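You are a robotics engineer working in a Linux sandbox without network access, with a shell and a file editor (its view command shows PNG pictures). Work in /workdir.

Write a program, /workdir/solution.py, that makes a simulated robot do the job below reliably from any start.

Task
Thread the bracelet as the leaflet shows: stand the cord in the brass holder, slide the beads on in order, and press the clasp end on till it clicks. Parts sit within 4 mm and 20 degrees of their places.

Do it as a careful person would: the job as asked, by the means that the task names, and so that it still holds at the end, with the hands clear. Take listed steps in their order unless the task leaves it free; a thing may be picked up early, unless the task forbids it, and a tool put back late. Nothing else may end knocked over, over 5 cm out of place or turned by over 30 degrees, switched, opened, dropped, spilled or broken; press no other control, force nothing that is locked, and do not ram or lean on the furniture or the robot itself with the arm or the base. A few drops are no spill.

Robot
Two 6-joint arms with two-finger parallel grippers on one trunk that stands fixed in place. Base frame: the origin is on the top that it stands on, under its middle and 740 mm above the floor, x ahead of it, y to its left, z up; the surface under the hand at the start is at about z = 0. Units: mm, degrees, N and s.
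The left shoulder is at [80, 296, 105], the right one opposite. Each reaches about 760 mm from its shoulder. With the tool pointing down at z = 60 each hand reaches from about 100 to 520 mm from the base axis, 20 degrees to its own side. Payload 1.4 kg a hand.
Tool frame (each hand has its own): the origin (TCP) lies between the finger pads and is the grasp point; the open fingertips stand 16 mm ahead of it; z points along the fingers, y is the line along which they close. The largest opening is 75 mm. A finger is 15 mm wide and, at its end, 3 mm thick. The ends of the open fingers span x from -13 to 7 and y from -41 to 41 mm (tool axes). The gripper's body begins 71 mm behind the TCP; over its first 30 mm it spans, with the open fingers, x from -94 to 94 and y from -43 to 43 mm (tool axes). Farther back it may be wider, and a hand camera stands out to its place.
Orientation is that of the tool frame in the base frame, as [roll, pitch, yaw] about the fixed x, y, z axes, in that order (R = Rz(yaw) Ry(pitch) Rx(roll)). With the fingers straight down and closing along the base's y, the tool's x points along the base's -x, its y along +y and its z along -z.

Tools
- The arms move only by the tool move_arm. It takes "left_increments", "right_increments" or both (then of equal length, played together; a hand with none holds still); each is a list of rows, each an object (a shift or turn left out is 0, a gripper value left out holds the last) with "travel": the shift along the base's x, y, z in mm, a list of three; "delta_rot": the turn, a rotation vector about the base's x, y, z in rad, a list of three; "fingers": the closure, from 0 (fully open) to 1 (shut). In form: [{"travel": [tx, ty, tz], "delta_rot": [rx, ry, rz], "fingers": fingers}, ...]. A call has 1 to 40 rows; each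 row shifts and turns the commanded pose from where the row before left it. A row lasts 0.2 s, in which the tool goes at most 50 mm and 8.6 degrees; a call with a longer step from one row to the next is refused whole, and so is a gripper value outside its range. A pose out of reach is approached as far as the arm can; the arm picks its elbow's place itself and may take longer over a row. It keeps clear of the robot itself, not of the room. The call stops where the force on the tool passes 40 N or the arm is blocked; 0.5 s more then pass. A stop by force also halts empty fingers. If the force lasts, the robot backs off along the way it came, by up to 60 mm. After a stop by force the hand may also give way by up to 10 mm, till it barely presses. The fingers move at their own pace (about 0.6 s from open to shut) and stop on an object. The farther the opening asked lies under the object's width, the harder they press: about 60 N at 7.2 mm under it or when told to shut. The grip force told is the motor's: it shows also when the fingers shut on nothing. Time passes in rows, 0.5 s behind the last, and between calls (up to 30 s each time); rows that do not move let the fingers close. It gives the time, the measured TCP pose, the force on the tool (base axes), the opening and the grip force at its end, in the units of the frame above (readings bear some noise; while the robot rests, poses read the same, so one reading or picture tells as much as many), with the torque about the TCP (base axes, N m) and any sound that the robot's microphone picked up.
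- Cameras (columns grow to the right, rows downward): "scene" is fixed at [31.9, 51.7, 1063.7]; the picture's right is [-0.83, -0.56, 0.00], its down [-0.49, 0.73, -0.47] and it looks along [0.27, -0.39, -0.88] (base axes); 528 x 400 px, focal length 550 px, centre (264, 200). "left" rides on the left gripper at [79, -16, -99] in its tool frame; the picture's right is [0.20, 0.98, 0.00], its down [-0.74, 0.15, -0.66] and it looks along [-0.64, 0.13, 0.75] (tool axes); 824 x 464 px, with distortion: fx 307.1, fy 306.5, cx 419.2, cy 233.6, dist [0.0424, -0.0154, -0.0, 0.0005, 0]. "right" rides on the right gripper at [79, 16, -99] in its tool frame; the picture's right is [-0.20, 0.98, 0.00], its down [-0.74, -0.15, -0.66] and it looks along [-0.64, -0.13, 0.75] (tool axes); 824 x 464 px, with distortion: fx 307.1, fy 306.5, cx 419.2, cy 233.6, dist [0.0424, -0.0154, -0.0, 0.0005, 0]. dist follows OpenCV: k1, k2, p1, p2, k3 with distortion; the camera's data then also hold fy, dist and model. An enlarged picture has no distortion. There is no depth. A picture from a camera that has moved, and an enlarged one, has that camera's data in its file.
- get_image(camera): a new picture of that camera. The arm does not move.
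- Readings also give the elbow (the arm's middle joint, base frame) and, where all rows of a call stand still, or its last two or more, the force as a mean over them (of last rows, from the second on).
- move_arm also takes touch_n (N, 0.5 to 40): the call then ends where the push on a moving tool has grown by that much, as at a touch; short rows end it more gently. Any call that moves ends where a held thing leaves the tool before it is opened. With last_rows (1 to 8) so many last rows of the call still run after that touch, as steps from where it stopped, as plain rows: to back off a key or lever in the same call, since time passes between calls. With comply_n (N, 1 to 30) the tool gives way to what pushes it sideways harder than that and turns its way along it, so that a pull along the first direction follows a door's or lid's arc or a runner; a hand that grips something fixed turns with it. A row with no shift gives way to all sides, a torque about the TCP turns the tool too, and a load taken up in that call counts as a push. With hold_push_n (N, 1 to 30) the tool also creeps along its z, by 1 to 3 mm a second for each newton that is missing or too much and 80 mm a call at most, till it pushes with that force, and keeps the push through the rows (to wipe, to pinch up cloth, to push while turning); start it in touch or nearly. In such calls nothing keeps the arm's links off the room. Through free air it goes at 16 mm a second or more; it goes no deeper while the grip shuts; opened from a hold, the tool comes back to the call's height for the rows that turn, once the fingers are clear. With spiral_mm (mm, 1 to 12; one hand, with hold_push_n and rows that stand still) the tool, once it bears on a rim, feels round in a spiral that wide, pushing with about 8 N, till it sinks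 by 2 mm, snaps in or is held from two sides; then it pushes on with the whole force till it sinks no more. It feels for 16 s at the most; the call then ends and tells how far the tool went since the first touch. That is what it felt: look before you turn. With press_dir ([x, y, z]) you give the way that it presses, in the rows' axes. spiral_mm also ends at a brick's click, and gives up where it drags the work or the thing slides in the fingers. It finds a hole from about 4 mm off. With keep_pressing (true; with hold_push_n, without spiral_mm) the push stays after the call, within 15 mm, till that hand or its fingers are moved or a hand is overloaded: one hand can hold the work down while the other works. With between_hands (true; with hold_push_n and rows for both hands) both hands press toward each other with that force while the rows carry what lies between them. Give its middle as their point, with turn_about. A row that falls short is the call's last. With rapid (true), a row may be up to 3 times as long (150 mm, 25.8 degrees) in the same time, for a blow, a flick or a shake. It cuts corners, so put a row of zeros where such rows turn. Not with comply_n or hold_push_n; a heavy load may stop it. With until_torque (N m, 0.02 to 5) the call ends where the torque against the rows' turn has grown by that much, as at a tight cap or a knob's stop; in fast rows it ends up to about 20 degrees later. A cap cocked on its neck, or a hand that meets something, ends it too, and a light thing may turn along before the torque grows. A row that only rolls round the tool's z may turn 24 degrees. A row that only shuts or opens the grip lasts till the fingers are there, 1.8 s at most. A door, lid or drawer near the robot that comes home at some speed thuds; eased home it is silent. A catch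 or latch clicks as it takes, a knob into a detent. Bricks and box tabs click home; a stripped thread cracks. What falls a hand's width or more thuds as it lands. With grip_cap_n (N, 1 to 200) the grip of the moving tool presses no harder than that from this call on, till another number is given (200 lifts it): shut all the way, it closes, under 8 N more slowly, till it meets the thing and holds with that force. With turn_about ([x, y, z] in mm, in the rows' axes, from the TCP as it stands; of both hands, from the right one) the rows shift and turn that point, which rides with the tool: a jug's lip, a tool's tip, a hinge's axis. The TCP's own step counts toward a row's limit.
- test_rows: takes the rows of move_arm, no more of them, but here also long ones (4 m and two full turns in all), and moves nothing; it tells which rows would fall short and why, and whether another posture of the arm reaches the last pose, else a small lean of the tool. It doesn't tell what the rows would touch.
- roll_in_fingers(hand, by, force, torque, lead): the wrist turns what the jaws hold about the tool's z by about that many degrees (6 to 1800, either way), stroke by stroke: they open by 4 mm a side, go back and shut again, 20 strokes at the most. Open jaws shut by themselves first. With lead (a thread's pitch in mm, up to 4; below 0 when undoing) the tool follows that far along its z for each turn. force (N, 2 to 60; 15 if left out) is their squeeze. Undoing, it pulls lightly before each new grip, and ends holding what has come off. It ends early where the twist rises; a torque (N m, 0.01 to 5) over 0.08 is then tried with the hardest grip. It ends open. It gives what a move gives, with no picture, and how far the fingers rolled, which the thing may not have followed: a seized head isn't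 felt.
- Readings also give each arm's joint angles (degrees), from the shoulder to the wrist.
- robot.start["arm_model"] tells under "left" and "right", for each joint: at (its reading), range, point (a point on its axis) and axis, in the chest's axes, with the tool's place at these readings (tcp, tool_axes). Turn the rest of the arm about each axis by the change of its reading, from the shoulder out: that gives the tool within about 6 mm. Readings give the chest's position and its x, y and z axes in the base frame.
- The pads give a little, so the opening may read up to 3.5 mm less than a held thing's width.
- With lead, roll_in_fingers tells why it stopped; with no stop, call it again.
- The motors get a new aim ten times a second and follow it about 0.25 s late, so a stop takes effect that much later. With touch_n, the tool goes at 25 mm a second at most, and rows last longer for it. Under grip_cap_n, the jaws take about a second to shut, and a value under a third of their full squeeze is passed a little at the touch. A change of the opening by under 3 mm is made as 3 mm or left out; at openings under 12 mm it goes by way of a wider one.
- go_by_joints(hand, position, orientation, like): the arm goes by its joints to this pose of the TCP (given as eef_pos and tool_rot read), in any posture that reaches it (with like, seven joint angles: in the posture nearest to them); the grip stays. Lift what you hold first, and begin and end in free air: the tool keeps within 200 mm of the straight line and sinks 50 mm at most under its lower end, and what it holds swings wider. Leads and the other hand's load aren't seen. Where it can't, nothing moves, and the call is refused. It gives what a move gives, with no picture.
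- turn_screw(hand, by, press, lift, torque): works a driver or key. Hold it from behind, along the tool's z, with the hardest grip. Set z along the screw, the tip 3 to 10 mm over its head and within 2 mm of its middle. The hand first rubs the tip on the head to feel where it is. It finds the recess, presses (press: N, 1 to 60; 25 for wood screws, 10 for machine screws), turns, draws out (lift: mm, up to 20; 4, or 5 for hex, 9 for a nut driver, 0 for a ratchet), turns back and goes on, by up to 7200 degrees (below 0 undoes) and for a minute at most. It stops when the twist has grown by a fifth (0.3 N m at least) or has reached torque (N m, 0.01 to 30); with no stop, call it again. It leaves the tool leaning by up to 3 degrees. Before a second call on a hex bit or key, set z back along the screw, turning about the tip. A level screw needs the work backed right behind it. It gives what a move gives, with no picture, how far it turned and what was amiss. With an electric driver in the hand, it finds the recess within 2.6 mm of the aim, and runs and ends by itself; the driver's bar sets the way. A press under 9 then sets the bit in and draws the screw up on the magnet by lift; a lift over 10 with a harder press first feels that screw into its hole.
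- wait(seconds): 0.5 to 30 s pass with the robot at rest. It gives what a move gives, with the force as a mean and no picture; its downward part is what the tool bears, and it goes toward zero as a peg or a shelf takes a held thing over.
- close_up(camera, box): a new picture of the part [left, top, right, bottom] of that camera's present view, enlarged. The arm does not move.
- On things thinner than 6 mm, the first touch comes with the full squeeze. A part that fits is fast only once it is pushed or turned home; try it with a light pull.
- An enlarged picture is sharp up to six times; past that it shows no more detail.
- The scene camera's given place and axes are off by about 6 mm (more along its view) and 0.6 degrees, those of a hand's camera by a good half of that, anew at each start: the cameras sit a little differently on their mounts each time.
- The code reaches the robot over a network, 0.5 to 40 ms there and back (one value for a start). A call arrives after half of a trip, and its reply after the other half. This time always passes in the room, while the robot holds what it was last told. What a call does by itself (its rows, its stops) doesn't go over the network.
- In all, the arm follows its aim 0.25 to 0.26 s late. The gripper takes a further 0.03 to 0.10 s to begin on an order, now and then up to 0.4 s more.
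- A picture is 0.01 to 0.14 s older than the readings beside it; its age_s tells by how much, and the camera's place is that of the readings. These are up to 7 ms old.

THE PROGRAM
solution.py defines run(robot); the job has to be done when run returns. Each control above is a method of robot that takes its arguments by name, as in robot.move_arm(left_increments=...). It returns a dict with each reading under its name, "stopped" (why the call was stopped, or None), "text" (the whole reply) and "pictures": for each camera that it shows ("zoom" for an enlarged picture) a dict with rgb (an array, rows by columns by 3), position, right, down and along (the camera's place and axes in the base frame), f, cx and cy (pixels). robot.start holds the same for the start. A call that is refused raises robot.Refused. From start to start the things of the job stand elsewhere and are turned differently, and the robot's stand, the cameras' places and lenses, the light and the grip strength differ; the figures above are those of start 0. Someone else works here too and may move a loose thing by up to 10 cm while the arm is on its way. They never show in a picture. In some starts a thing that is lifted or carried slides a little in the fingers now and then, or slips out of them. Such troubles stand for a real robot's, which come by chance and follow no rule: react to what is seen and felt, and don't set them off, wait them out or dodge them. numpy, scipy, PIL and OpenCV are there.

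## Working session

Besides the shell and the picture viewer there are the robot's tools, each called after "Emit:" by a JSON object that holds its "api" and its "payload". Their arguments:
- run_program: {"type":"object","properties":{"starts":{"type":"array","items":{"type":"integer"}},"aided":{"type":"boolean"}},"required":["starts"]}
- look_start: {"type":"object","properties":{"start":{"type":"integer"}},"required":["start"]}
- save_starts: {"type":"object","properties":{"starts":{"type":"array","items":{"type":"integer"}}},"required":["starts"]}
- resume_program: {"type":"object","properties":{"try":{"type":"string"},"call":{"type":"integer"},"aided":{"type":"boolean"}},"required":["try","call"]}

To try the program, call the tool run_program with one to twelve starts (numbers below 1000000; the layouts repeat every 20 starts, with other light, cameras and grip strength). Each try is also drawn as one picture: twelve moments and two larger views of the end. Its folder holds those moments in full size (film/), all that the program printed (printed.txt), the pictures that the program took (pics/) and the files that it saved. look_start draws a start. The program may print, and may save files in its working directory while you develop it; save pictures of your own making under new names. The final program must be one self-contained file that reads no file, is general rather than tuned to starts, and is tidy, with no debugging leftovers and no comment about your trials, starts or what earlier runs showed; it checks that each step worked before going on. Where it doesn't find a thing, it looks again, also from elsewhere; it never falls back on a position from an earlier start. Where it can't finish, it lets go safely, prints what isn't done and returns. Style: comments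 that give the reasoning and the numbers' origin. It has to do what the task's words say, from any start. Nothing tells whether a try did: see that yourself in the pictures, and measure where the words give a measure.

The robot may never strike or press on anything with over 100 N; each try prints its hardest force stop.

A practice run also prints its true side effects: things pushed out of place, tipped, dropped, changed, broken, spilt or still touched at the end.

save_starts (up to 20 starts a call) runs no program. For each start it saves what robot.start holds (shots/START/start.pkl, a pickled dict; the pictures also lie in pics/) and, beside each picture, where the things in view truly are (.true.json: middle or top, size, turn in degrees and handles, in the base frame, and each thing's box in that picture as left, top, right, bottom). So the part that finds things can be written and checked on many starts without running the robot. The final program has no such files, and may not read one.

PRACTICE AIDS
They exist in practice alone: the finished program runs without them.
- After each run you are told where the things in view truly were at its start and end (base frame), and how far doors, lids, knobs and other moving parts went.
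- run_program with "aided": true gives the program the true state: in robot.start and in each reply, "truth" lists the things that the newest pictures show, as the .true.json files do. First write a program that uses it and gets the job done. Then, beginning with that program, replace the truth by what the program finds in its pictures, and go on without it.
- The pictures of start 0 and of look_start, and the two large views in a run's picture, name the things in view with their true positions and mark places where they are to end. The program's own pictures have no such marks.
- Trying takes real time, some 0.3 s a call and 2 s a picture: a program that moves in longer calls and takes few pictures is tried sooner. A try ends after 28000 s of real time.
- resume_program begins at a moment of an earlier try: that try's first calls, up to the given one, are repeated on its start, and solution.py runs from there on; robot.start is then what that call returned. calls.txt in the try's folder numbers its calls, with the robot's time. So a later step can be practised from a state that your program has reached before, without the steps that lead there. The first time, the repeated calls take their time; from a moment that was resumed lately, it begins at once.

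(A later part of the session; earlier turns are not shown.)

Emit:
{"api": "run_program", "payload": {"starts": [110,111,113,114,115,116,117,118,119,122,123,124]}}

```text
start 110: the program ran to its end; ended at 790 s after 817 calls; force stops 0; side effects: none; picture: runs/037_start110/film.png
truly, at the start (base frame, mm): silver ribbed spacer middle [213.0, -114.0, 9.0], turned -50.0 degrees; teal ceramic bead middle [261.0, -443.0, 11.0], turned -109.0 degrees; gold barrel bead middle [174.0, -138.0, 10.0], turned -79.0 degrees; red ceramic bead middle [307.0, -449.0, 11.0], turned -80.0 degrees; crystal barrel middle [219.0, -213.0, 14.0], turned -46.0 degrees; red ceramic bead middle [274.0, -356.0, 11.0], turned -101.0 degrees; gold barrel bead middle [259.0, -190.0, 10.0], turned -58.0 degrees; teal ceramic bead middle [313.0, -406.0, 11.0], turned -117.0 degrees; silver ribbed spacer middle [196.0, -176.0, 9.0], turned -42.0 degrees; brown bracelet cord middle [450.0, -113.0, 104.0], turned -72.0 degrees; silver clasp end middle [319.0, -362.0, 12.0], turned -98.0 degrees; oak spacer tube middle [425.0, 175.0, 60.0], turned -90.0 degrees; spring comb middle [367.0, 175.0, 60.0], turned -90.0 degrees; plain loom side middle [432.0, 380.0, 6.0], turned -90.0 degrees; bolted loom side middle [317.0, 380.0, 61.0], turned -90.0 degrees; warp roller middle [309.0, 175.0, 72.0], turned -90.0 degrees
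truly, at the end (base frame, mm): silver ribbed spacer middle [377.0, -200.0, 140.0], turned -89.0 degrees; teal ceramic bead middle [376.0, -199.0, 48.0], turned -83.0 degrees; gold barrel bead middle [377.0, -200.0, 60.0], turned -94.0 degrees; red ceramic bead middle [377.0, -200.0, 72.0], turned -88.0 degrees; crystal barrel middle [377.0, -200.0, 89.0], turned -91.0 degrees; red ceramic bead middle [377.0, -200.0, 105.0], turned -90.0 degrees; gold barrel bead middle [377.0, -200.0, 117.0], turned -89.0 degrees; teal ceramic bead middle [376.0, -200.0, 129.0], turned -90.0 degrees; silver ribbed spacer middle [377.0, -200.0, 38.0], turned -92.0 degrees; brown bracelet cord middle [377.0, -200.0, 112.0], turned -91.0 degrees; silver clasp end middle [377.0, -200.0, 207.0], turned -89.0 degrees; oak spacer tube middle [425.0, 175.0, 60.0], turned -90.0 degrees; spring comb middle [367.0, 175.0, 60.0], turned -90.0 degrees; plain loom side middle [432.0, 380.0, 6.0], turned -90.0 degrees; bolted loom side middle [317.0, 380.0, 61.0], turned -90.0 degrees; warp roller middle [309.0, 175.0, 72.0], turned -90.0 degrees
The bracelet is threaded and its clasp end has clicked.

start 111: the program ran to its end; ended at 690 s after 725 calls; force stops 0; side effects: none; picture: runs/037_start111/film.png
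truly, at the start (base frame, mm): silver ribbed spacer middle [282.0, -18.0, 9.0], turned -66.0 degrees; teal ceramic bead middle [218.0, -314.0, 11.0], turned -102.0 degrees; gold barrel bead middle [237.0, -31.0, 10.0], turned -95.0 degrees; red ceramic bead middle [264.0, -314.0, 11.0], turned -73.0 degrees; crystal barrel middle [261.0, -116.0, 14.0], turned -62.0 degrees; red ceramic bead middle [219.0, -226.0, 11.0], turned -94.0 degrees; gold barrel bead middle [305.0, -103.0, 10.0], turned -74.0 degrees; teal ceramic bead middle [265.0, -270.0, 11.0], turned -110.0 degrees; silver ribbed spacer middle [249.0, -73.0, 9.0], turned -58.0 degrees; brown bracelet cord middle [415.0, -100.0, 104.0], turned -113.0 degrees; silver clasp end middle [265.0, -226.0, 12.0], turned -91.0 degrees; spring comb middle [367.0, 175.0, 60.0], turned -90.0 degrees; oak spacer tube middle [425.0, 175.0, 60.0], turned -90.0 degrees; plain loom side middle [432.0, 380.0, 6.0], turned -90.0 degrees; bolted loom side middle [317.0, 380.0, 61.0], turned -90.0 degrees; warp roller middle [309.0, 175.0, 72.0], turned -90.0 degrees
truly, at the end (base frame, mm): silver ribbed spacer middle [376.0, -200.0, 140.0], turned -88.0 degrees; teal ceramic bead middle [376.0, -200.0, 48.0], turned -95.0 degrees; gold barrel bead middle [377.0, -200.0, 60.0], turned -90.0 degrees; red ceramic bead middle [377.0, -200.0, 105.0], turned -104.0 degrees; crystal barrel middle [377.0, -200.0, 89.0], turned -65.0 degrees; red ceramic bead middle [378.0, -200.0, 72.0], turned -89.0 degrees; gold barrel bead middle [377.0, -200.0, 117.0], turned -90.0 degrees; teal ceramic bead middle [377.0, -200.0, 129.0], turned -89.0 degrees; silver ribbed spacer middle [376.0, -200.0, 38.0], turned -87.0 degrees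; brown bracelet cord middle [377.0, -200.0, 112.0], turned -90.0 degrees; silver clasp end middle [377.0, -200.0, 207.0], turned -89.0 degrees; spring comb middle [367.0, 175.0, 60.0], turned -90.0 degrees; oak spacer tube middle [425.0, 175.0, 60.0], turned -90.0 degrees; plain loom side middle [432.0, 380.0, 6.0], turned -90.0 degrees; bolted loom side middle [317.0, 380.0, 61.0], turned -90.0 degrees; warp roller middle [309.0, 175.0, 72.0], turned -90.0 degrees
The bracelet is threaded and its clasp end has clicked.

start 113: the program ran to its end; ended at 764 s after 797 calls; force stops 0; side effects: none; picture: runs/037_start113/film.png
truly, at the start (base frame, mm): silver ribbed spacer middle [278.0, 16.0, 9.0], turned -85.0 degrees; teal ceramic bead middle [209.0, -412.0, 11.0], turned -103.0 degrees; gold barrel bead middle [232.0, 19.0, 10.0], turned -114.0 degrees; red ceramic bead middle [255.0, -414.0, 11.0], turned -74.0 degrees; crystal barrel middle [226.0, -69.0, 14.0], turned -81.0 degrees; gold barrel bead middle [272.0, -72.0, 10.0], turned -93.0 degrees; teal ceramic bead middle [257.0, -370.0, 11.0], turned -111.0 degrees; silver ribbed spacer middle [229.0, -25.0, 9.0], turned -77.0 degrees; brown bracelet cord middle [433.0, -96.0, 104.0], turned -90.0 degrees; spring comb middle [367.0, 175.0, 60.0], turned -90.0 degrees; oak spacer tube middle [425.0, 175.0, 60.0], turned -90.0 degrees; plain loom side middle [432.0, 380.0, 6.0], turned -90.0 degrees; bolted loom side middle [317.0, 380.0, 61.0], turned -90.0 degrees; warp roller middle [309.0, 175.0, 72.0], turned -90.0 degrees; oak parts rack middle [367.0, 175.0, 18.0], turned -90.0 degrees; ceramic bead tray middle [234.0, -369.0, 7.0], turned -92.0 degrees
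truly, at the end (base frame, mm): silver ribbed spacer middle [377.0, -200.0, 140.0], turned -90.0 degrees; teal ceramic bead middle [377.0, -199.0, 48.0], turned -93.0 degrees; gold barrel bead middle [378.0, -200.0, 117.0], turned 88.0 degrees; red ceramic bead middle [377.0, -199.0, 72.0], turned -85.0 degrees; crystal barrel middle [377.0, -200.0, 89.0], turned -88.0 degrees; red ceramic bead middle [378.0, -200.0, 105.0], turned 91.0 degrees; gold barrel bead middle [377.0, -200.0, 60.0], turned -90.0 degrees; teal ceramic bead middle [377.0, -201.0, 129.0], turned -85.0 degrees; silver ribbed spacer middle [377.0, -200.0, 38.0], turned -103.0 degrees; brown bracelet cord middle [377.0, -200.0, 112.0], turned -90.0 degrees; silver clasp end middle [377.0, -200.0, 207.0], turned -79.0 degrees; spring comb middle [367.0, 175.0, 60.0], turned -90.0 degrees; oak spacer tube middle [425.0, 175.0, 60.0], turned -90.0 degrees; plain loom side middle [432.0, 380.0, 6.0], turned -90.0 degrees; bolted loom side middle [317.0, 380.0, 61.0], turned -90.0 degrees; warp roller middle [309.0, 175.0, 72.0], turned -90.0 degrees
The bracelet is threaded and its clasp end has clicked.

start 114: the program ran to its end; ended at 680 s after 639 calls; force stops 0; side effects: none; picture: runs/037_start114/film.png
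truly, at the start (base frame, mm): silver ribbed spacer middle [231.0, -13.0, 9.0], turned -58.0 degrees; teal ceramic bead middle [323.0, -455.0, 11.0], turned -62.0 degrees; gold barrel bead middle [189.0, -31.0, 10.0], turned -87.0 degrees; red ceramic bead middle [359.0, -426.0, 11.0], turned -33.0 degrees; crystal barrel middle [223.0, -112.0, 14.0], turned -54.0 degrees; red ceramic bead middle [268.0, -387.0, 11.0], turned -54.0 degrees; gold barrel bead middle [265.0, -94.0, 10.0], turned -66.0 degrees; teal ceramic bead middle [331.0, -392.0, 11.0], turned -70.0 degrees; silver ribbed spacer middle [206.0, -71.0, 9.0], turned -50.0 degrees; brown bracelet cord middle [394.0, -19.0, 104.0], turned -108.0 degrees; silver clasp end middle [304.0, -358.0, 12.0], turned -51.0 degrees; spring comb middle [367.0, 175.0, 60.0], turned -90.0 degrees; oak spacer tube middle [425.0, 175.0, 60.0], turned -90.0 degrees; plain loom side middle [432.0, 380.0, 6.0], turned -90.0 degrees; bolted loom side middle [317.0, 380.0, 61.0], turned -90.0 degrees; warp roller middle [309.0, 175.0, 72.0], turned -90.0 degrees
truly, at the end (base frame, mm): silver ribbed spacer middle [378.0, -200.0, 140.0], turned -84.0 degrees; teal ceramic bead middle [377.0, -199.0, 48.0], turned -101.0 degrees; gold barrel bead middle [376.0, -200.0, 60.0], turned -104.0 degrees; red ceramic bead middle [377.0, -199.0, 105.0], turned 93.0 degrees; crystal barrel middle [377.0, -200.0, 89.0], turned -65.0 degrees; red ceramic bead middle [377.0, -200.0, 72.0], turned -119.0 degrees; gold barrel bead middle [377.0, -200.0, 117.0], turned -103.0 degrees; teal ceramic bead middle [377.0, -200.0, 129.0], turned -92.0 degrees; silver ribbed spacer middle [377.0, -200.0, 38.0], turned -82.0 degrees;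 brown bracelet cord middle [377.0, -200.0, 112.0], turned -90.0 degrees; silver clasp end middle [377.0, -200.0, 207.0], turned -93.0 degrees; oak spacer tube middle [425.0, 175.0, 60.0], turned -90.0 degrees; spring comb middle [367.0, 175.0, 60.0], turned -90.0 degrees; plain loom side middle [432.0, 380.0, 6.0], turned -90.0 degrees; bolted loom side middle [317.0, 380.0, 61.0], turned -90.0 degrees; warp roller middle [309.0, 175.0, 72.0], turned -90.0 degrees
The bracelet is threaded and its clasp end has clicked.

start 115: the program ran to its end; ended at 712 s after 647 calls; force stops 0; side effects: none; picture: runs/037_start115/film.png
truly, at the start (base frame, mm): silver ribbed spacer middle [189.0, -52.0, 9.0], turned -44.0 degrees; teal ceramic bead middle [403.0, -473.0, 11.0], turned -80.0 degrees; gold barrel bead middle [153.0, -80.0, 10.0], turned -73.0 degrees; red ceramic bead middle [446.0, -456.0, 11.0], turned -51.0 degrees; crystal barrel middle [206.0, -150.0, 14.0], turned -40.0 degrees; red ceramic bead middle [372.0, -391.0, 11.0], turned -72.0 degrees; gold barrel bead middle [243.0, -122.0, 10.0], turned -52.0 degrees; teal ceramic bead middle [430.0, -415.0, 11.0], turned -88.0 degrees; silver ribbed spacer middle [179.0, -115.0, 9.0], turned -36.0 degrees; brown bracelet cord middle [430.0, -92.0, 104.0], turned -80.0 degrees; silver clasp end middle [415.0, -374.0, 12.0], turned -69.0 degrees; oak spacer tube middle [425.0, 175.0, 60.0], turned -90.0 degrees; spring comb middle [367.0, 175.0, 60.0], turned -90.0 degrees; plain loom side middle [432.0, 380.0, 6.0], turned -90.0 degrees; bolted loom side middle [317.0, 380.0, 61.0], turned -90.0 degrees; oak parts rack middle [367.0, 175.0, 18.0], turned -90.0 degrees
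truly, at the end (base frame, mm): silver ribbed spacer middle [377.0, -201.0, 140.0], turned -89.0 degrees; teal ceramic bead middle [377.0, -200.0, 129.0], turned -92.0 degrees; gold barrel bead middle [377.0, -199.0, 60.0], turned -84.0 degrees; red ceramic bead middle [378.0, -200.0, 105.0], turned -89.0 degrees; crystal barrel middle [376.0, -199.0, 89.0], turned -77.0 degrees; red ceramic bead middle [377.0, -201.0, 72.0], turned -89.0 degrees; gold barrel bead middle [377.0, -200.0, 117.0], turned -90.0 degrees; teal ceramic bead middle [377.0, -200.0, 48.0], turned -96.0 degrees; silver ribbed spacer middle [378.0, -200.0, 38.0], turned -93.0 degrees; brown bracelet cord middle [377.0, -200.0, 112.0], turned -90.0 degrees; silver clasp end middle [377.0, -200.0, 207.0], turned -90.0 degrees; oak spacer tube middle [425.0, 175.0, 60.0], turned -90.0 degrees; spring comb middle [367.0, 175.0, 60.0], turned -90.0 degrees; plain loom side middle [432.0, 380.0, 6.0], turned -90.0 degrees; bolted loom side middle [317.0, 380.0, 61.0], turned -90.0 degrees; warp roller middle [309.0, 175.0, 72.0], turned -90.0 degrees
The bracelet is threaded and its clasp end has clicked.

start 116: the program ran to its end; ended at 752 s after 646 calls; force stops 0; side effects: none; picture: runs/037_start116/film.png
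truly, at the start (base frame, mm): silver ribbed spacer middle [230.0, 124.0, 9.0], turned -64.0 degrees; teal ceramic bead middle [323.0, -344.0, 11.0], turned -87.0 degrees; gold barrel bead middle [186.0, 111.0, 10.0], turned -93.0 degrees; red ceramic bead middle [367.0, -333.0, 11.0], turned -58.0 degrees; crystal barrel middle [212.0, 26.0, 14.0], turned -60.0 degrees; red ceramic bead middle [301.0, -259.0, 11.0], turned -79.0 degrees; gold barrel bead middle [256.0, 40.0, 10.0], turned -72.0 degrees; teal ceramic bead middle [356.0, -290.0, 11.0], turned -95.0 degrees; silver ribbed spacer middle [199.0, 69.0, 9.0], turned -56.0 degrees; brown bracelet cord middle [356.0, 22.0, 104.0], turned -75.0 degrees; silver clasp end middle [346.0, -248.0, 12.0], turned -76.0 degrees; oak spacer tube middle [325.0, 275.0, 60.0], turned -90.0 degrees; ceramic bead tray middle [334.0, -296.0, 7.0], turned -76.0 degrees; blue ceramic bead middle [312.0, -301.0, 11.0], turned -83.0 degrees; spring comb middle [267.0, 275.0, 60.0], turned -90.0 degrees; black ratchet disc middle [332.0, 202.0, 5.0], turned -90.0 degrees
truly, at the end (base frame, mm): silver ribbed spacer middle [278.0, -99.0, 140.0], turned -92.0 degrees; teal ceramic bead middle [278.0, -101.0, 48.0], turned -73.0 degrees; gold barrel bead middle [277.0, -101.0, 117.0], turned -86.0 degrees; red ceramic bead middle [277.0, -100.0, 105.0], turned -74.0 degrees; crystal barrel middle [276.0, -100.0, 89.0], turned -86.0 degrees; red ceramic bead middle [277.0, -101.0, 72.0], turned -87.0 degrees; gold barrel bead middle [276.0, -100.0, 60.0], turned -89.0 degrees; teal ceramic bead middle [278.0, -100.0, 129.0], turned -86.0 degrees; silver ribbed spacer middle [276.0, -100.0, 38.0], turned -96.0 degrees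; brown bracelet cord middle [277.0, -100.0, 112.0], turned -90.0 degrees; silver clasp end middle [277.0, -100.0, 207.0], turned -89.0 degrees; oak spacer tube middle [325.0, 275.0, 60.0], turned -90.0 degrees; spring comb middle [267.0, 275.0, 60.0], turned -90.0 degrees; black ratchet disc middle [332.0, 202.0, 5.0], turned -90.0 degrees; oak parts rack middle [267.0, 275.0, 18.0], turned -90.0 degrees; red roller knob middle [267.0, 202.0, 10.0], turned -90.0 degrees
The bracelet is threaded and its clasp end has clicked.

start 117: the program ran to its end; ended at 696 s after 629 calls; force stops 0; side effects: none; picture: runs/037_start117/film.png
truly, at the start (base frame, mm): silver ribbed spacer middle [230.0, -59.0, 9.0], turned -46.0 degrees; teal ceramic bead middle [275.0, -422.0, 11.0], turned -110.0 degrees; gold barrel bead middle [192.0, -86.0, 10.0], turned -75.0 degrees; red ceramic bead middle [320.0, -429.0, 11.0], turned -81.0 degrees; crystal barrel middle [243.0, -158.0, 14.0], turned -42.0 degrees; red ceramic bead middle [289.0, -335.0, 11.0], turned -102.0 degrees; gold barrel bead middle [280.0, -131.0, 10.0], turned -54.0 degrees; teal ceramic bead middle [327.0, -386.0, 11.0], turned -118.0 degrees; silver ribbed spacer middle [217.0, -122.0, 9.0], turned -38.0 degrees; brown bracelet cord middle [440.0, -63.0, 104.0], turned -63.0 degrees; silver clasp end middle [335.0, -342.0, 12.0], turned -99.0 degrees; spring comb middle [367.0, 175.0, 60.0], turned -90.0 degrees; oak spacer tube middle [425.0, 175.0, 60.0], turned -90.0 degrees; plain loom side middle [432.0, 380.0, 6.0], turned -90.0 degrees; bolted loom side middle [317.0, 380.0, 61.0], turned -90.0 degrees; oak parts rack middle [367.0, 175.0, 18.0], turned -90.0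 degrees
truly, at the end (base frame, mm): silver ribbed spacer middle [378.0, -199.0, 38.0], turned -94.0 degrees; teal ceramic bead middle [376.0, -200.0, 48.0], turned -88.0 degrees; gold barrel bead middle [378.0, -199.0, 60.0], turned -95.0 degrees; red ceramic bead middle [377.0, -200.0, 105.0], turned -93.0 degrees; crystal barrel middle [377.0, -201.0, 89.0], turned -92.0 degrees; red ceramic bead middle [378.0, -199.0, 72.0], turned -95.0 degrees; gold barrel bead middle [377.0, -199.0, 117.0], turned -94.0 degrees; teal ceramic bead middle [376.0, -199.0, 129.0], turned -86.0 degrees; silver ribbed spacer middle [376.0, -200.0, 140.0], turned -90.0 degrees; brown bracelet cord middle [377.0, -200.0, 112.0], turned -90.0 degrees; silver clasp end middle [377.0, -200.0, 207.0], turned -90.0 degrees; spring comb middle [367.0, 175.0, 60.0], turned -90.0 degrees; oak spacer tube middle [425.0, 175.0, 60.0], turned -90.0 degrees; plain loom side middle [432.0, 380.0, 6.0], turned -90.0 degrees; bolted loom side middle [317.0, 380.0, 61.0], turned -90.0 degrees; warp roller middle [309.0, 175.0, 72.0], turned -90.0 degrees
The bracelet is threaded and its clasp end has clicked.

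start 118: the program ran to its end; ended at 717 s after 760 calls; force stops 0; side effects: none; picture: runs/037_start118/film.png
truly, at the start (base frame, mm): crystal barrel middle [222.0, -126.0, 14.0], turned -70.0 degrees; red ceramic bead middle [219.0, -257.0, 11.0], turned -89.0 degrees; brown bracelet cord middle [366.0, -81.0, 104.0], turned -91.0 degrees; silver clasp end middle [264.0, -254.0, 12.0], turned -86.0 degrees; oak spacer tube middle [425.0, 175.0, 60.0], turned -90.0 degrees; spring comb middle [367.0, 175.0, 60.0], turned -90.0 degrees; plain loom side middle [432.0, 380.0, 6.0], turned -90.0 degrees; warp roller middle [309.0, 175.0, 72.0], turned -90.0 degrees; bolted loom side middle [317.0, 380.0, 61.0], turned -90.0 degrees; oak parts rack middle [367.0, 175.0, 18.0], turned -90.0 degrees; ceramic bead tray middle [245.0, -299.0, 7.0], turned -86.0 degrees; red roller knob middle [367.0, 102.0, 10.0], turned -90.0 degrees; bracelet leaflet middle [624.0, -255.0, 133.0], turned -91.0 degrees; black ratchet disc middle [432.0, 102.0, 5.0], turned -90.0 degrees; loom leaflet middle [626.0, 380.0, 133.0], turned -90.0 degrees; brass thumb nut middle [305.0, 102.0, 6.0], turned -90.0 degrees
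truly, at the end (base frame, mm): silver ribbed spacer middle [376.0, -200.0, 38.0], turned -83.0 degrees; teal ceramic bead middle [377.0, -200.0, 129.0], turned -81.0 degrees; gold barrel bead middle [377.0, -200.0, 60.0], turned -71.0 degrees; red ceramic bead middle [377.0, -200.0, 105.0], turned -91.0 degrees; crystal barrel middle [378.0, -200.0, 89.0], turned -89.0 degrees; red ceramic bead middle [377.0, -201.0, 72.0], turned -94.0 degrees; gold barrel bead middle [377.0, -200.0, 117.0], turned -85.0 degrees; teal ceramic bead middle [377.0, -200.0, 48.0], turned -63.0 degrees; silver ribbed spacer middle [378.0, -201.0, 140.0], turned -86.0 degrees; brown bracelet cord middle [377.0, -200.0, 112.0], turned -90.0 degrees; silver clasp end middle [377.0, -200.0, 207.0], turned -91.0 degrees; oak spacer tube middle [425.0, 175.0, 60.0], turned -90.0 degrees; spring comb middle [367.0, 175.0, 60.0], turned -90.0 degrees; plain loom side middle [432.0, 380.0, 6.0], turned -90.0 degrees; warp roller middle [309.0, 175.0, 72.0], turned -90.0 degrees; bolted loom side middle [317.0, 380.0, 61.0], turned -90.0 degrees
The bracelet is threaded and its clasp end has clicked.

start 119: the program ran to its end; ended at 831 s after 754 calls; force stops 0; side effects: none; picture: runs/037_start119/film.png
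truly, at the start (base frame, mm): silver ribbed spacer middle [193.0, 32.0, 9.0], turned -67.0 degrees; gold barrel bead middle [148.0, 21.0, 10.0], turned -96.0 degrees; crystal barrel middle [169.0, -64.0, 14.0], turned -63.0 degrees; gold barrel bead middle [213.0, -53.0, 10.0], turned -75.0 degrees; teal ceramic bead middle [262.0, -346.0, 11.0], turned -74.0 degrees; silver ribbed spacer middle [158.0, -21.0, 9.0], turned -59.0 degrees; brown bracelet cord middle [351.0, -11.0, 104.0], turned -64.0 degrees; silver clasp end middle [237.0, -310.0, 12.0], turned -55.0 degrees; oak spacer tube middle [375.0, 225.0, 60.0], turned -90.0 degrees; spring comb middle [317.0, 225.0, 60.0], turned -90.0 degrees; oak parts rack middle [317.0, 225.0, 18.0], turned -90.0 degrees; warp roller middle [259.0, 225.0, 72.0], turned -90.0 degrees; plain loom side middle [382.0, 430.0, 6.0], turned -90.0 degrees; black ratchet disc middle [382.0, 152.0, 5.0], turned -90.0 degrees; ceramic bead tray middle [244.0, -359.0, 7.0], turned -55.0 degrees; red roller knob middle [317.0, 152.0, 10.0], turned -90.0 degrees
truly, at the end (base frame, mm): silver ribbed spacer middle [327.0, -150.0, 38.0], turned -93.0 degrees; teal ceramic bead middle [327.0, -150.0, 48.0], turned -93.0 degrees; gold barrel bead middle [327.0, -150.0, 60.0], turned -93.0 degrees; red ceramic bead middle [327.0, -150.0, 72.0], turned -75.0 degrees; crystal barrel middle [328.0, -150.0, 89.0], turned -90.0 degrees; red ceramic bead middle [327.0, -150.0, 105.0], turned -90.0 degrees; gold barrel bead middle [327.0, -151.0, 117.0], turned -97.0 degrees; teal ceramic bead middle [328.0, -150.0, 129.0], turned -90.0 degrees; silver ribbed spacer middle [327.0, -150.0, 140.0], turned -89.0 degrees; brown bracelet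 cord middle [327.0, -150.0, 112.0], turned -92.0 degrees; silver clasp end middle [327.0, -150.0, 207.0], turned -90.0 degrees; oak spacer tube middle [375.0, 225.0, 60.0], turned -90.0 degrees; spring comb middle [317.0, 225.0, 60.0], turned -90.0 degrees; oak parts rack middle [317.0, 225.0, 18.0], turned -90.0 degrees; warp roller middle [259.0, 225.0, 72.0], turned -90.0 degrees; plain loom side middle [382.0, 430.0, 6.0], turned -90.0 degrees
The bracelet is threaded and its clasp end has clicked.

start 122: the program ran to its end; ended at 757 s after 674 calls; force stops 0; side effects: none; picture: runs/037_start122/film.png
truly, at the start (base frame, mm): teal ceramic bead middle [329.0, -470.0, 11.0], turned -94.0 degrees; red ceramic bead middle [375.0, -465.0, 11.0], turned -65.0 degrees; red ceramic bead middle [318.0, -383.0, 11.0], turned -86.0 degrees; teal ceramic bead middle [369.0, -421.0, 11.0], turned -102.0 degrees; brown bracelet cord middle [482.0, -96.0, 104.0], turned -95.0 degrees; silver clasp end middle [364.0, -378.0, 12.0], turned -83.0 degrees; oak spacer tube middle [425.0, 175.0, 60.0], turned -90.0 degrees; spring comb middle [367.0, 175.0, 60.0], turned -90.0 degrees; plain loom side middle [432.0, 380.0, 6.0], turned -90.0 degrees; bolted loom side middle [317.0, 380.0, 61.0], turned -90.0 degrees; warp roller middle [309.0, 175.0, 72.0], turned -90.0 degrees; oak parts rack middle [367.0, 175.0, 18.0], turned -90.0 degrees; ceramic bead tray middle [347.0, -424.0, 7.0], turned -83.0 degrees; blue ceramic bead middle [324.0, -427.0, 11.0], turned -90.0 degrees; red roller knob middle [367.0, 102.0, 10.0], turned -90.0 degrees; black ratchet disc middle [432.0, 102.0, 5.0], turned -90.0 degrees
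truly, at the end (base frame, mm): silver ribbed spacer middle [377.0, -201.0, 38.0], turned -85.0 degrees; teal ceramic bead middle [377.0, -200.0, 48.0], turned -80.0 degrees; gold barrel bead middle [377.0, -201.0, 60.0], turned -89.0 degrees; red ceramic bead middle [376.0, -200.0, 105.0], turned 90.0 degrees; crystal barrel middle [378.0, -200.0, 89.0], turned -90.0 degrees; red ceramic bead middle [377.0, -200.0, 72.0], turned -73.0 degrees; gold barrel bead middle [377.0, -201.0, 117.0], turned -89.0 degrees; teal ceramic bead middle [378.0, -201.0, 129.0], turned -90.0 degrees; silver ribbed spacer middle [378.0, -201.0, 140.0], turned -86.0 degrees; brown bracelet cord middle [377.0, -200.0, 112.0], turned -90.0 degrees; silver clasp end middle [377.0, -200.0, 207.0], turned -89.0 degrees; oak spacer tube middle [425.0, 175.0, 60.0], turned -90.0 degrees; spring comb middle [367.0, 175.0, 60.0], turned -90.0 degrees; plain loom side middle [432.0, 380.0, 6.0], turned -90.0 degrees; bolted loom side middle [317.0, 380.0, 61.0], turned -90.0 degrees; warp roller middle [309.0, 175.0, 72.0], turned -90.0 degrees
The bracelet is threaded and its clasp end has clicked.

start 123: the program ran to its end; ended at 730 s after 681 calls; force stops 0; side effects: none; picture: runs/037_start123/film.png
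truly, at the start (base frame, mm): silver ribbed spacer middle [271.0, -5.0, 9.0], turned -90.0 degrees; teal ceramic bead middle [266.0, -435.0, 11.0], turned -120.0 degrees; gold barrel bead middle [226.0, 2.0, 10.0], turned -119.0 degrees; red ceramic bead middle [310.0, -450.0, 11.0], turned -91.0 degrees; crystal barrel middle [212.0, -85.0, 14.0], turned -86.0 degrees; gold barrel bead middle [257.0, -92.0, 10.0], turned -98.0 degrees; teal ceramic bead middle [324.0, -408.0, 11.0], turned -128.0 degrees; silver ribbed spacer middle [219.0, -41.0, 9.0], turned -82.0 degrees; brown bracelet cord middle [378.0, -75.0, 104.0], turned -85.0 degrees; silver clasp end middle [338.0, -367.0, 12.0], turned -109.0 degrees; oak spacer tube middle [425.0, 175.0, 60.0], turned -90.0 degrees; spring comb middle [367.0, 175.0, 60.0], turned -90.0 degrees; plain loom side middle [432.0, 380.0, 6.0], turned -90.0 degrees; bolted loom side middle [317.0, 380.0, 61.0], turned -90.0 degrees; warp roller middle [309.0, 175.0, 72.0], turned -90.0 degrees; oak parts rack middle [367.0, 175.0, 18.0], turned -90.0 degrees
truly, at the end (base frame, mm): silver ribbed spacer middle [378.0, -200.0, 38.0], turned -88.0 degrees; teal ceramic bead middle [378.0, -200.0, 48.0], turned -89.0 degrees; gold barrel bead middle [377.0, -200.0, 117.0], turned -88.0 degrees; red ceramic bead middle [378.0, -200.0, 105.0], turned -85.0 degrees; crystal barrel middle [376.0, -200.0, 89.0], turned -92.0 degrees; red ceramic bead middle [376.0, -200.0, 72.0], turned -91.0 degrees; gold barrel bead middle [377.0, -199.0, 60.0], turned -88.0 degrees; teal ceramic bead middle [377.0, -201.0, 129.0], turned -91.0 degrees; silver ribbed spacer middle [377.0, -200.0, 140.0], turned -90.0 degrees; brown bracelet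 cord middle [377.0, -200.0, 112.0], turned -89.0 degrees; silver clasp end middle [377.0, -200.0, 207.0], turned -90.0 degrees; oak spacer tube middle [425.0, 175.0, 60.0], turned -90.0 degrees; spring comb middle [367.0, 175.0, 60.0], turned -90.0 degrees; plain loom side middle [432.0, 380.0, 6.0], turned -90.0 degrees; bolted loom side middle [317.0, 380.0, 61.0], turned -90.0 degrees; warp roller middle [309.0, 175.0, 72.0], turned -90.0 degrees
The bracelet is threaded and its clasp end has clicked.

start 124: the program ran to its end; ended at 768 s after 730 calls; force stops 0; side effects: none; picture: runs/037_start124/film.png
truly, at the start (base frame, mm): silver ribbed spacer middle [340.0, 104.0, 9.0], turned -89.0 degrees; teal ceramic bead middle [196.0, -262.0, 11.0], turned -132.0 degrees; gold barrel bead middle [295.0, 111.0, 10.0], turned -118.0 degrees; red ceramic bead middle [235.0, -285.0, 11.0], turned -103.0 degrees; crystal barrel middle [282.0, 24.0, 14.0], turned -85.0 degrees; red ceramic bead middle [241.0, -186.0, 11.0], turned -124.0 degrees; gold barrel bead middle [328.0, 17.0, 10.0], turned -97.0 degrees; teal ceramic bead middle [258.0, -247.0, 11.0], turned -140.0 degrees; silver ribbed spacer middle [289.0, 67.0, 9.0], turned -81.0 degrees; brown bracelet cord middle [462.0, 2.0, 104.0], turned -100.0 degrees; silver clasp end middle [281.0, -210.0, 12.0], turned -121.0 degrees; oak spacer tube middle [425.0, 275.0, 60.0], turned -90.0 degrees; spring comb middle [367.0, 275.0, 60.0], turned -90.0 degrees; oak parts rack middle [367.0, 275.0, 18.0], turned -90.0 degrees; red roller knob middle [367.0, 202.0, 10.0], turned -90.0 degrees; black ratchet disc middle [432.0, 202.0, 5.0], turned -90.0 degrees
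truly, at the end (base frame, mm): silver ribbed spacer middle [376.0, -100.0, 38.0], turned -89.0 degrees; teal ceramic bead middle [377.0, -100.0, 129.0], turned -89.0 degrees; gold barrel bead middle [377.0, -99.0, 117.0], turned -103.0 degrees; red ceramic bead middle [376.0, -101.0, 72.0], turned -111.0 degrees; crystal barrel middle [377.0, -100.0, 89.0], turned -68.0 degrees; red ceramic bead middle [377.0, -100.0, 105.0], turned -95.0 degrees; gold barrel bead middle [377.0, -100.0, 60.0], turned -87.0 degrees; teal ceramic bead middle [378.0, -100.0, 48.0], turned -91.0 degrees; silver ribbed spacer middle [377.0, -99.0, 140.0], turned -91.0 degrees; brown bracelet cord middle [377.0, -100.0, 112.0], turned -90.0 degrees; silver clasp end middle [377.0, -100.0, 207.0], turned -89.0 degrees; oak spacer tube middle [425.0, 275.0, 60.0], turned -90.0 degrees; spring comb middle [367.0, 275.0, 60.0], turned -90.0 degrees; warp roller middle [309.0, 275.0, 72.0], turned -90.0 degrees; oak parts rack middle [367.0, 275.0, 18.0], turned -90.0 degrees; red roller knob middle [367.0, 202.0, 10.0], turned -90.0 degrees
The bracelet is threaded and its clasp end has clicked.
```

View /workdir/runs/037_start119/film.png

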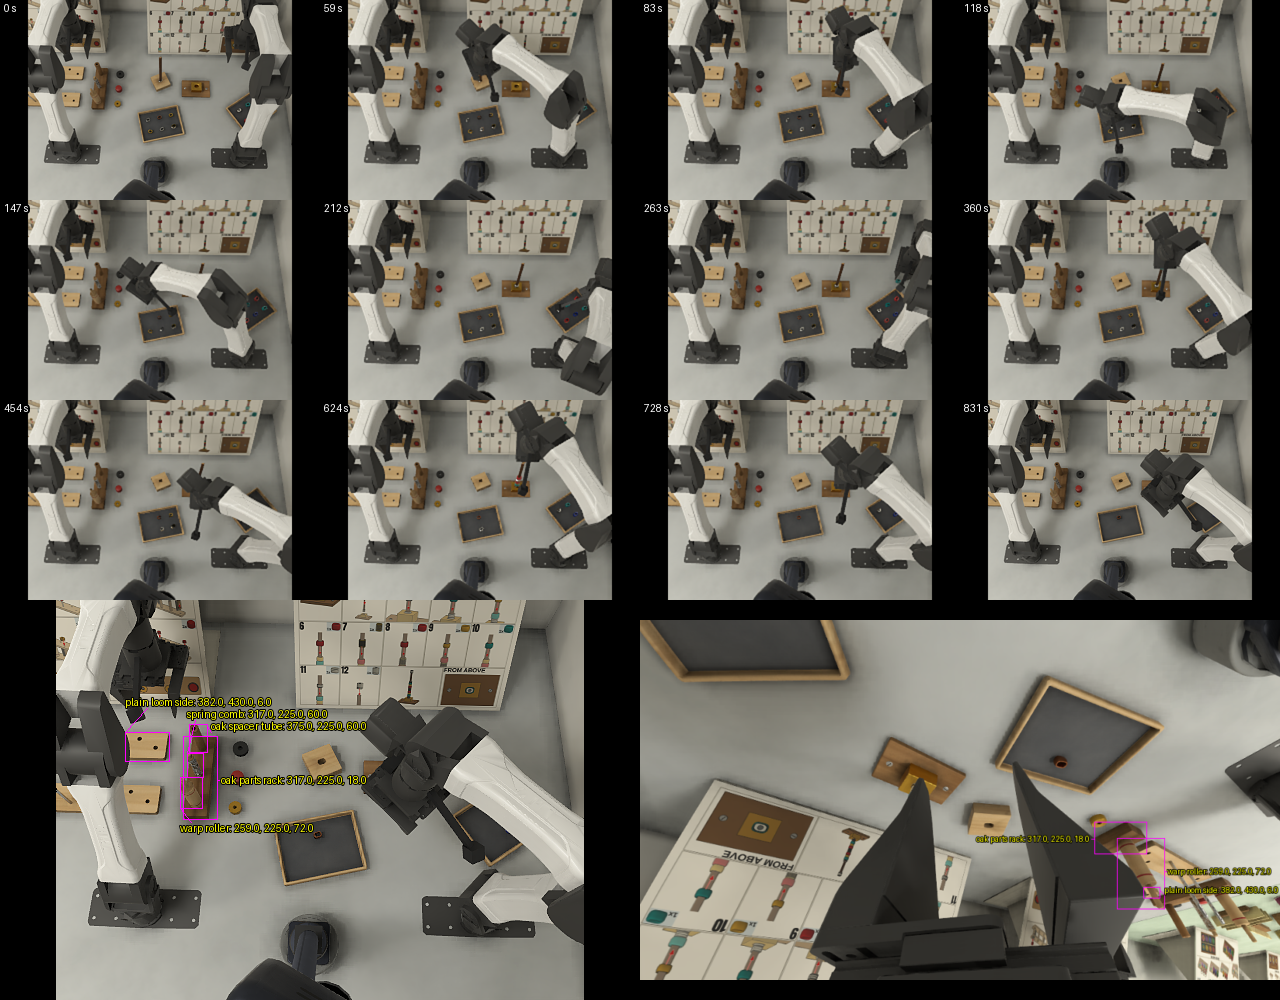

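```bash
cd /workdir; ls runs/037_start119 runs/037_start119/film; cat runs/037_start119/printed.txt; head -5 runs/037_start119/calls.txt; ls runs/037_start119/pics | head; ls runs/037_start119/pics | wc -l
```

```text
runs/037_start119:
calls.txt
film
film.png
pics
printed.txt
solution.py

runs/037_start119/film:
00_0s.png
01_59s.png
02_83s.png
03_118s.png
04_147s.png
05_212s.png
06_263s.png
07_360s.png
08_454s.png
09_624s.png
10_728s.png
11_831s.png
The bracelet is threaded and its clasp end has clicked.
1 0.8 s move_arm
2 0.8 s test_rows
3 4.0 s move_arm
4 4.0 s get_image
5 4.1 s close_up
000_left.json
000_left.png
000_right.json
000_right.png
000_scene.json
000_scene.png
004_right.json
004_right.png
005_zoom.json
005_zoom.png
234
```

```bash
cd /workdir && for d in runs/037_*; do echo $d waits=$(grep -c ' wait' $d/calls.txt) pics=$(grep -c -E 'get_image|close_up' $d/calls.txt) $(awk '{print $4}' $d/calls.txt | sort | uniq -c | tr '\n' ' '); done; grep -h ' wait' runs/037_*/calls.txt | head -20
python - <<'E'
import glob,cv2,numpy as np
ims=[]
for d in sorted(glob.glob('/workdir/runs/037_*')):
    fs=sorted(glob.glob(d+'/pics/*_zoom.png'),key=lambda f:int(f.split('/')[-1].split('_')[0]))
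    im=cv2.imread(fs[-1]); h,w=im.shape[:2]
    c=im[:, w//2-110:w//2+110][::-1,::-1].copy()
    c=cv2.resize(c,(220*464//h,464))
    cv2.putText(c,d[-3:],(4,18),0,0.6,(0,0,255),2)
    ims.append(c)
print([i.shape for i in ims])
W=min(i.shape[1] for i in ims)
cv2.imwrite('/workdir/my/a.png',np.vstack([np.hstack([i[:,:W] for i in ims[:6]]),np.hstack([i[:,:W] for i in ims[6:]])]))
E
```

```text
runs/037_start110 waits=0 pics=104 85 close_up 19 get_image 563 move_arm 150 test_rows
runs/037_start111 waits=0 pics=94 79 close_up 15 get_image 517 move_arm 114 test_rows
runs/037_start113 waits=0 pics=103 85 close_up 18 get_image 553 move_arm 141 test_rows
runs/037_start114 waits=0 pics=91 77 close_up 14 get_image 499 move_arm 49 test_rows
runs/037_start115 waits=0 pics=94 79 close_up 15 get_image 498 move_arm 55 test_rows
runs/037_start116 waits=0 pics=91 77 close_up 14 get_image 506 move_arm 49 test_rows
runs/037_start117 waits=0 pics=91 78 close_up 13 get_image 490 move_arm 48 test_rows
runs/037_start118 waits=0 pics=96 81 close_up 15 get_image 535 move_arm 129 test_rows
runs/037_start119 waits=0 pics=114 91 close_up 23 get_image 575 move_arm 65 test_rows
runs/037_start122 waits=0 pics=97 81 close_up 16 get_image 524 move_arm 53 test_rows
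runs/037_start123 waits=0 pics=95 82 close_up 13 get_image 538 move_arm 48 test_rows
runs/037_start124 waits=0 pics=95 82 close_up 13 get_image 570 move_arm 65 test_rows
[(464, 221, 3), (464, 221, 3), (464, 221, 3), (464, 221, 3), (464, 221, 3), (464, 221, 3), (464, 221, 3), (464, 221, 3), (464, 221, 3), (464, 221, 3), (464, 221, 3), (464, 221, 3)]
```

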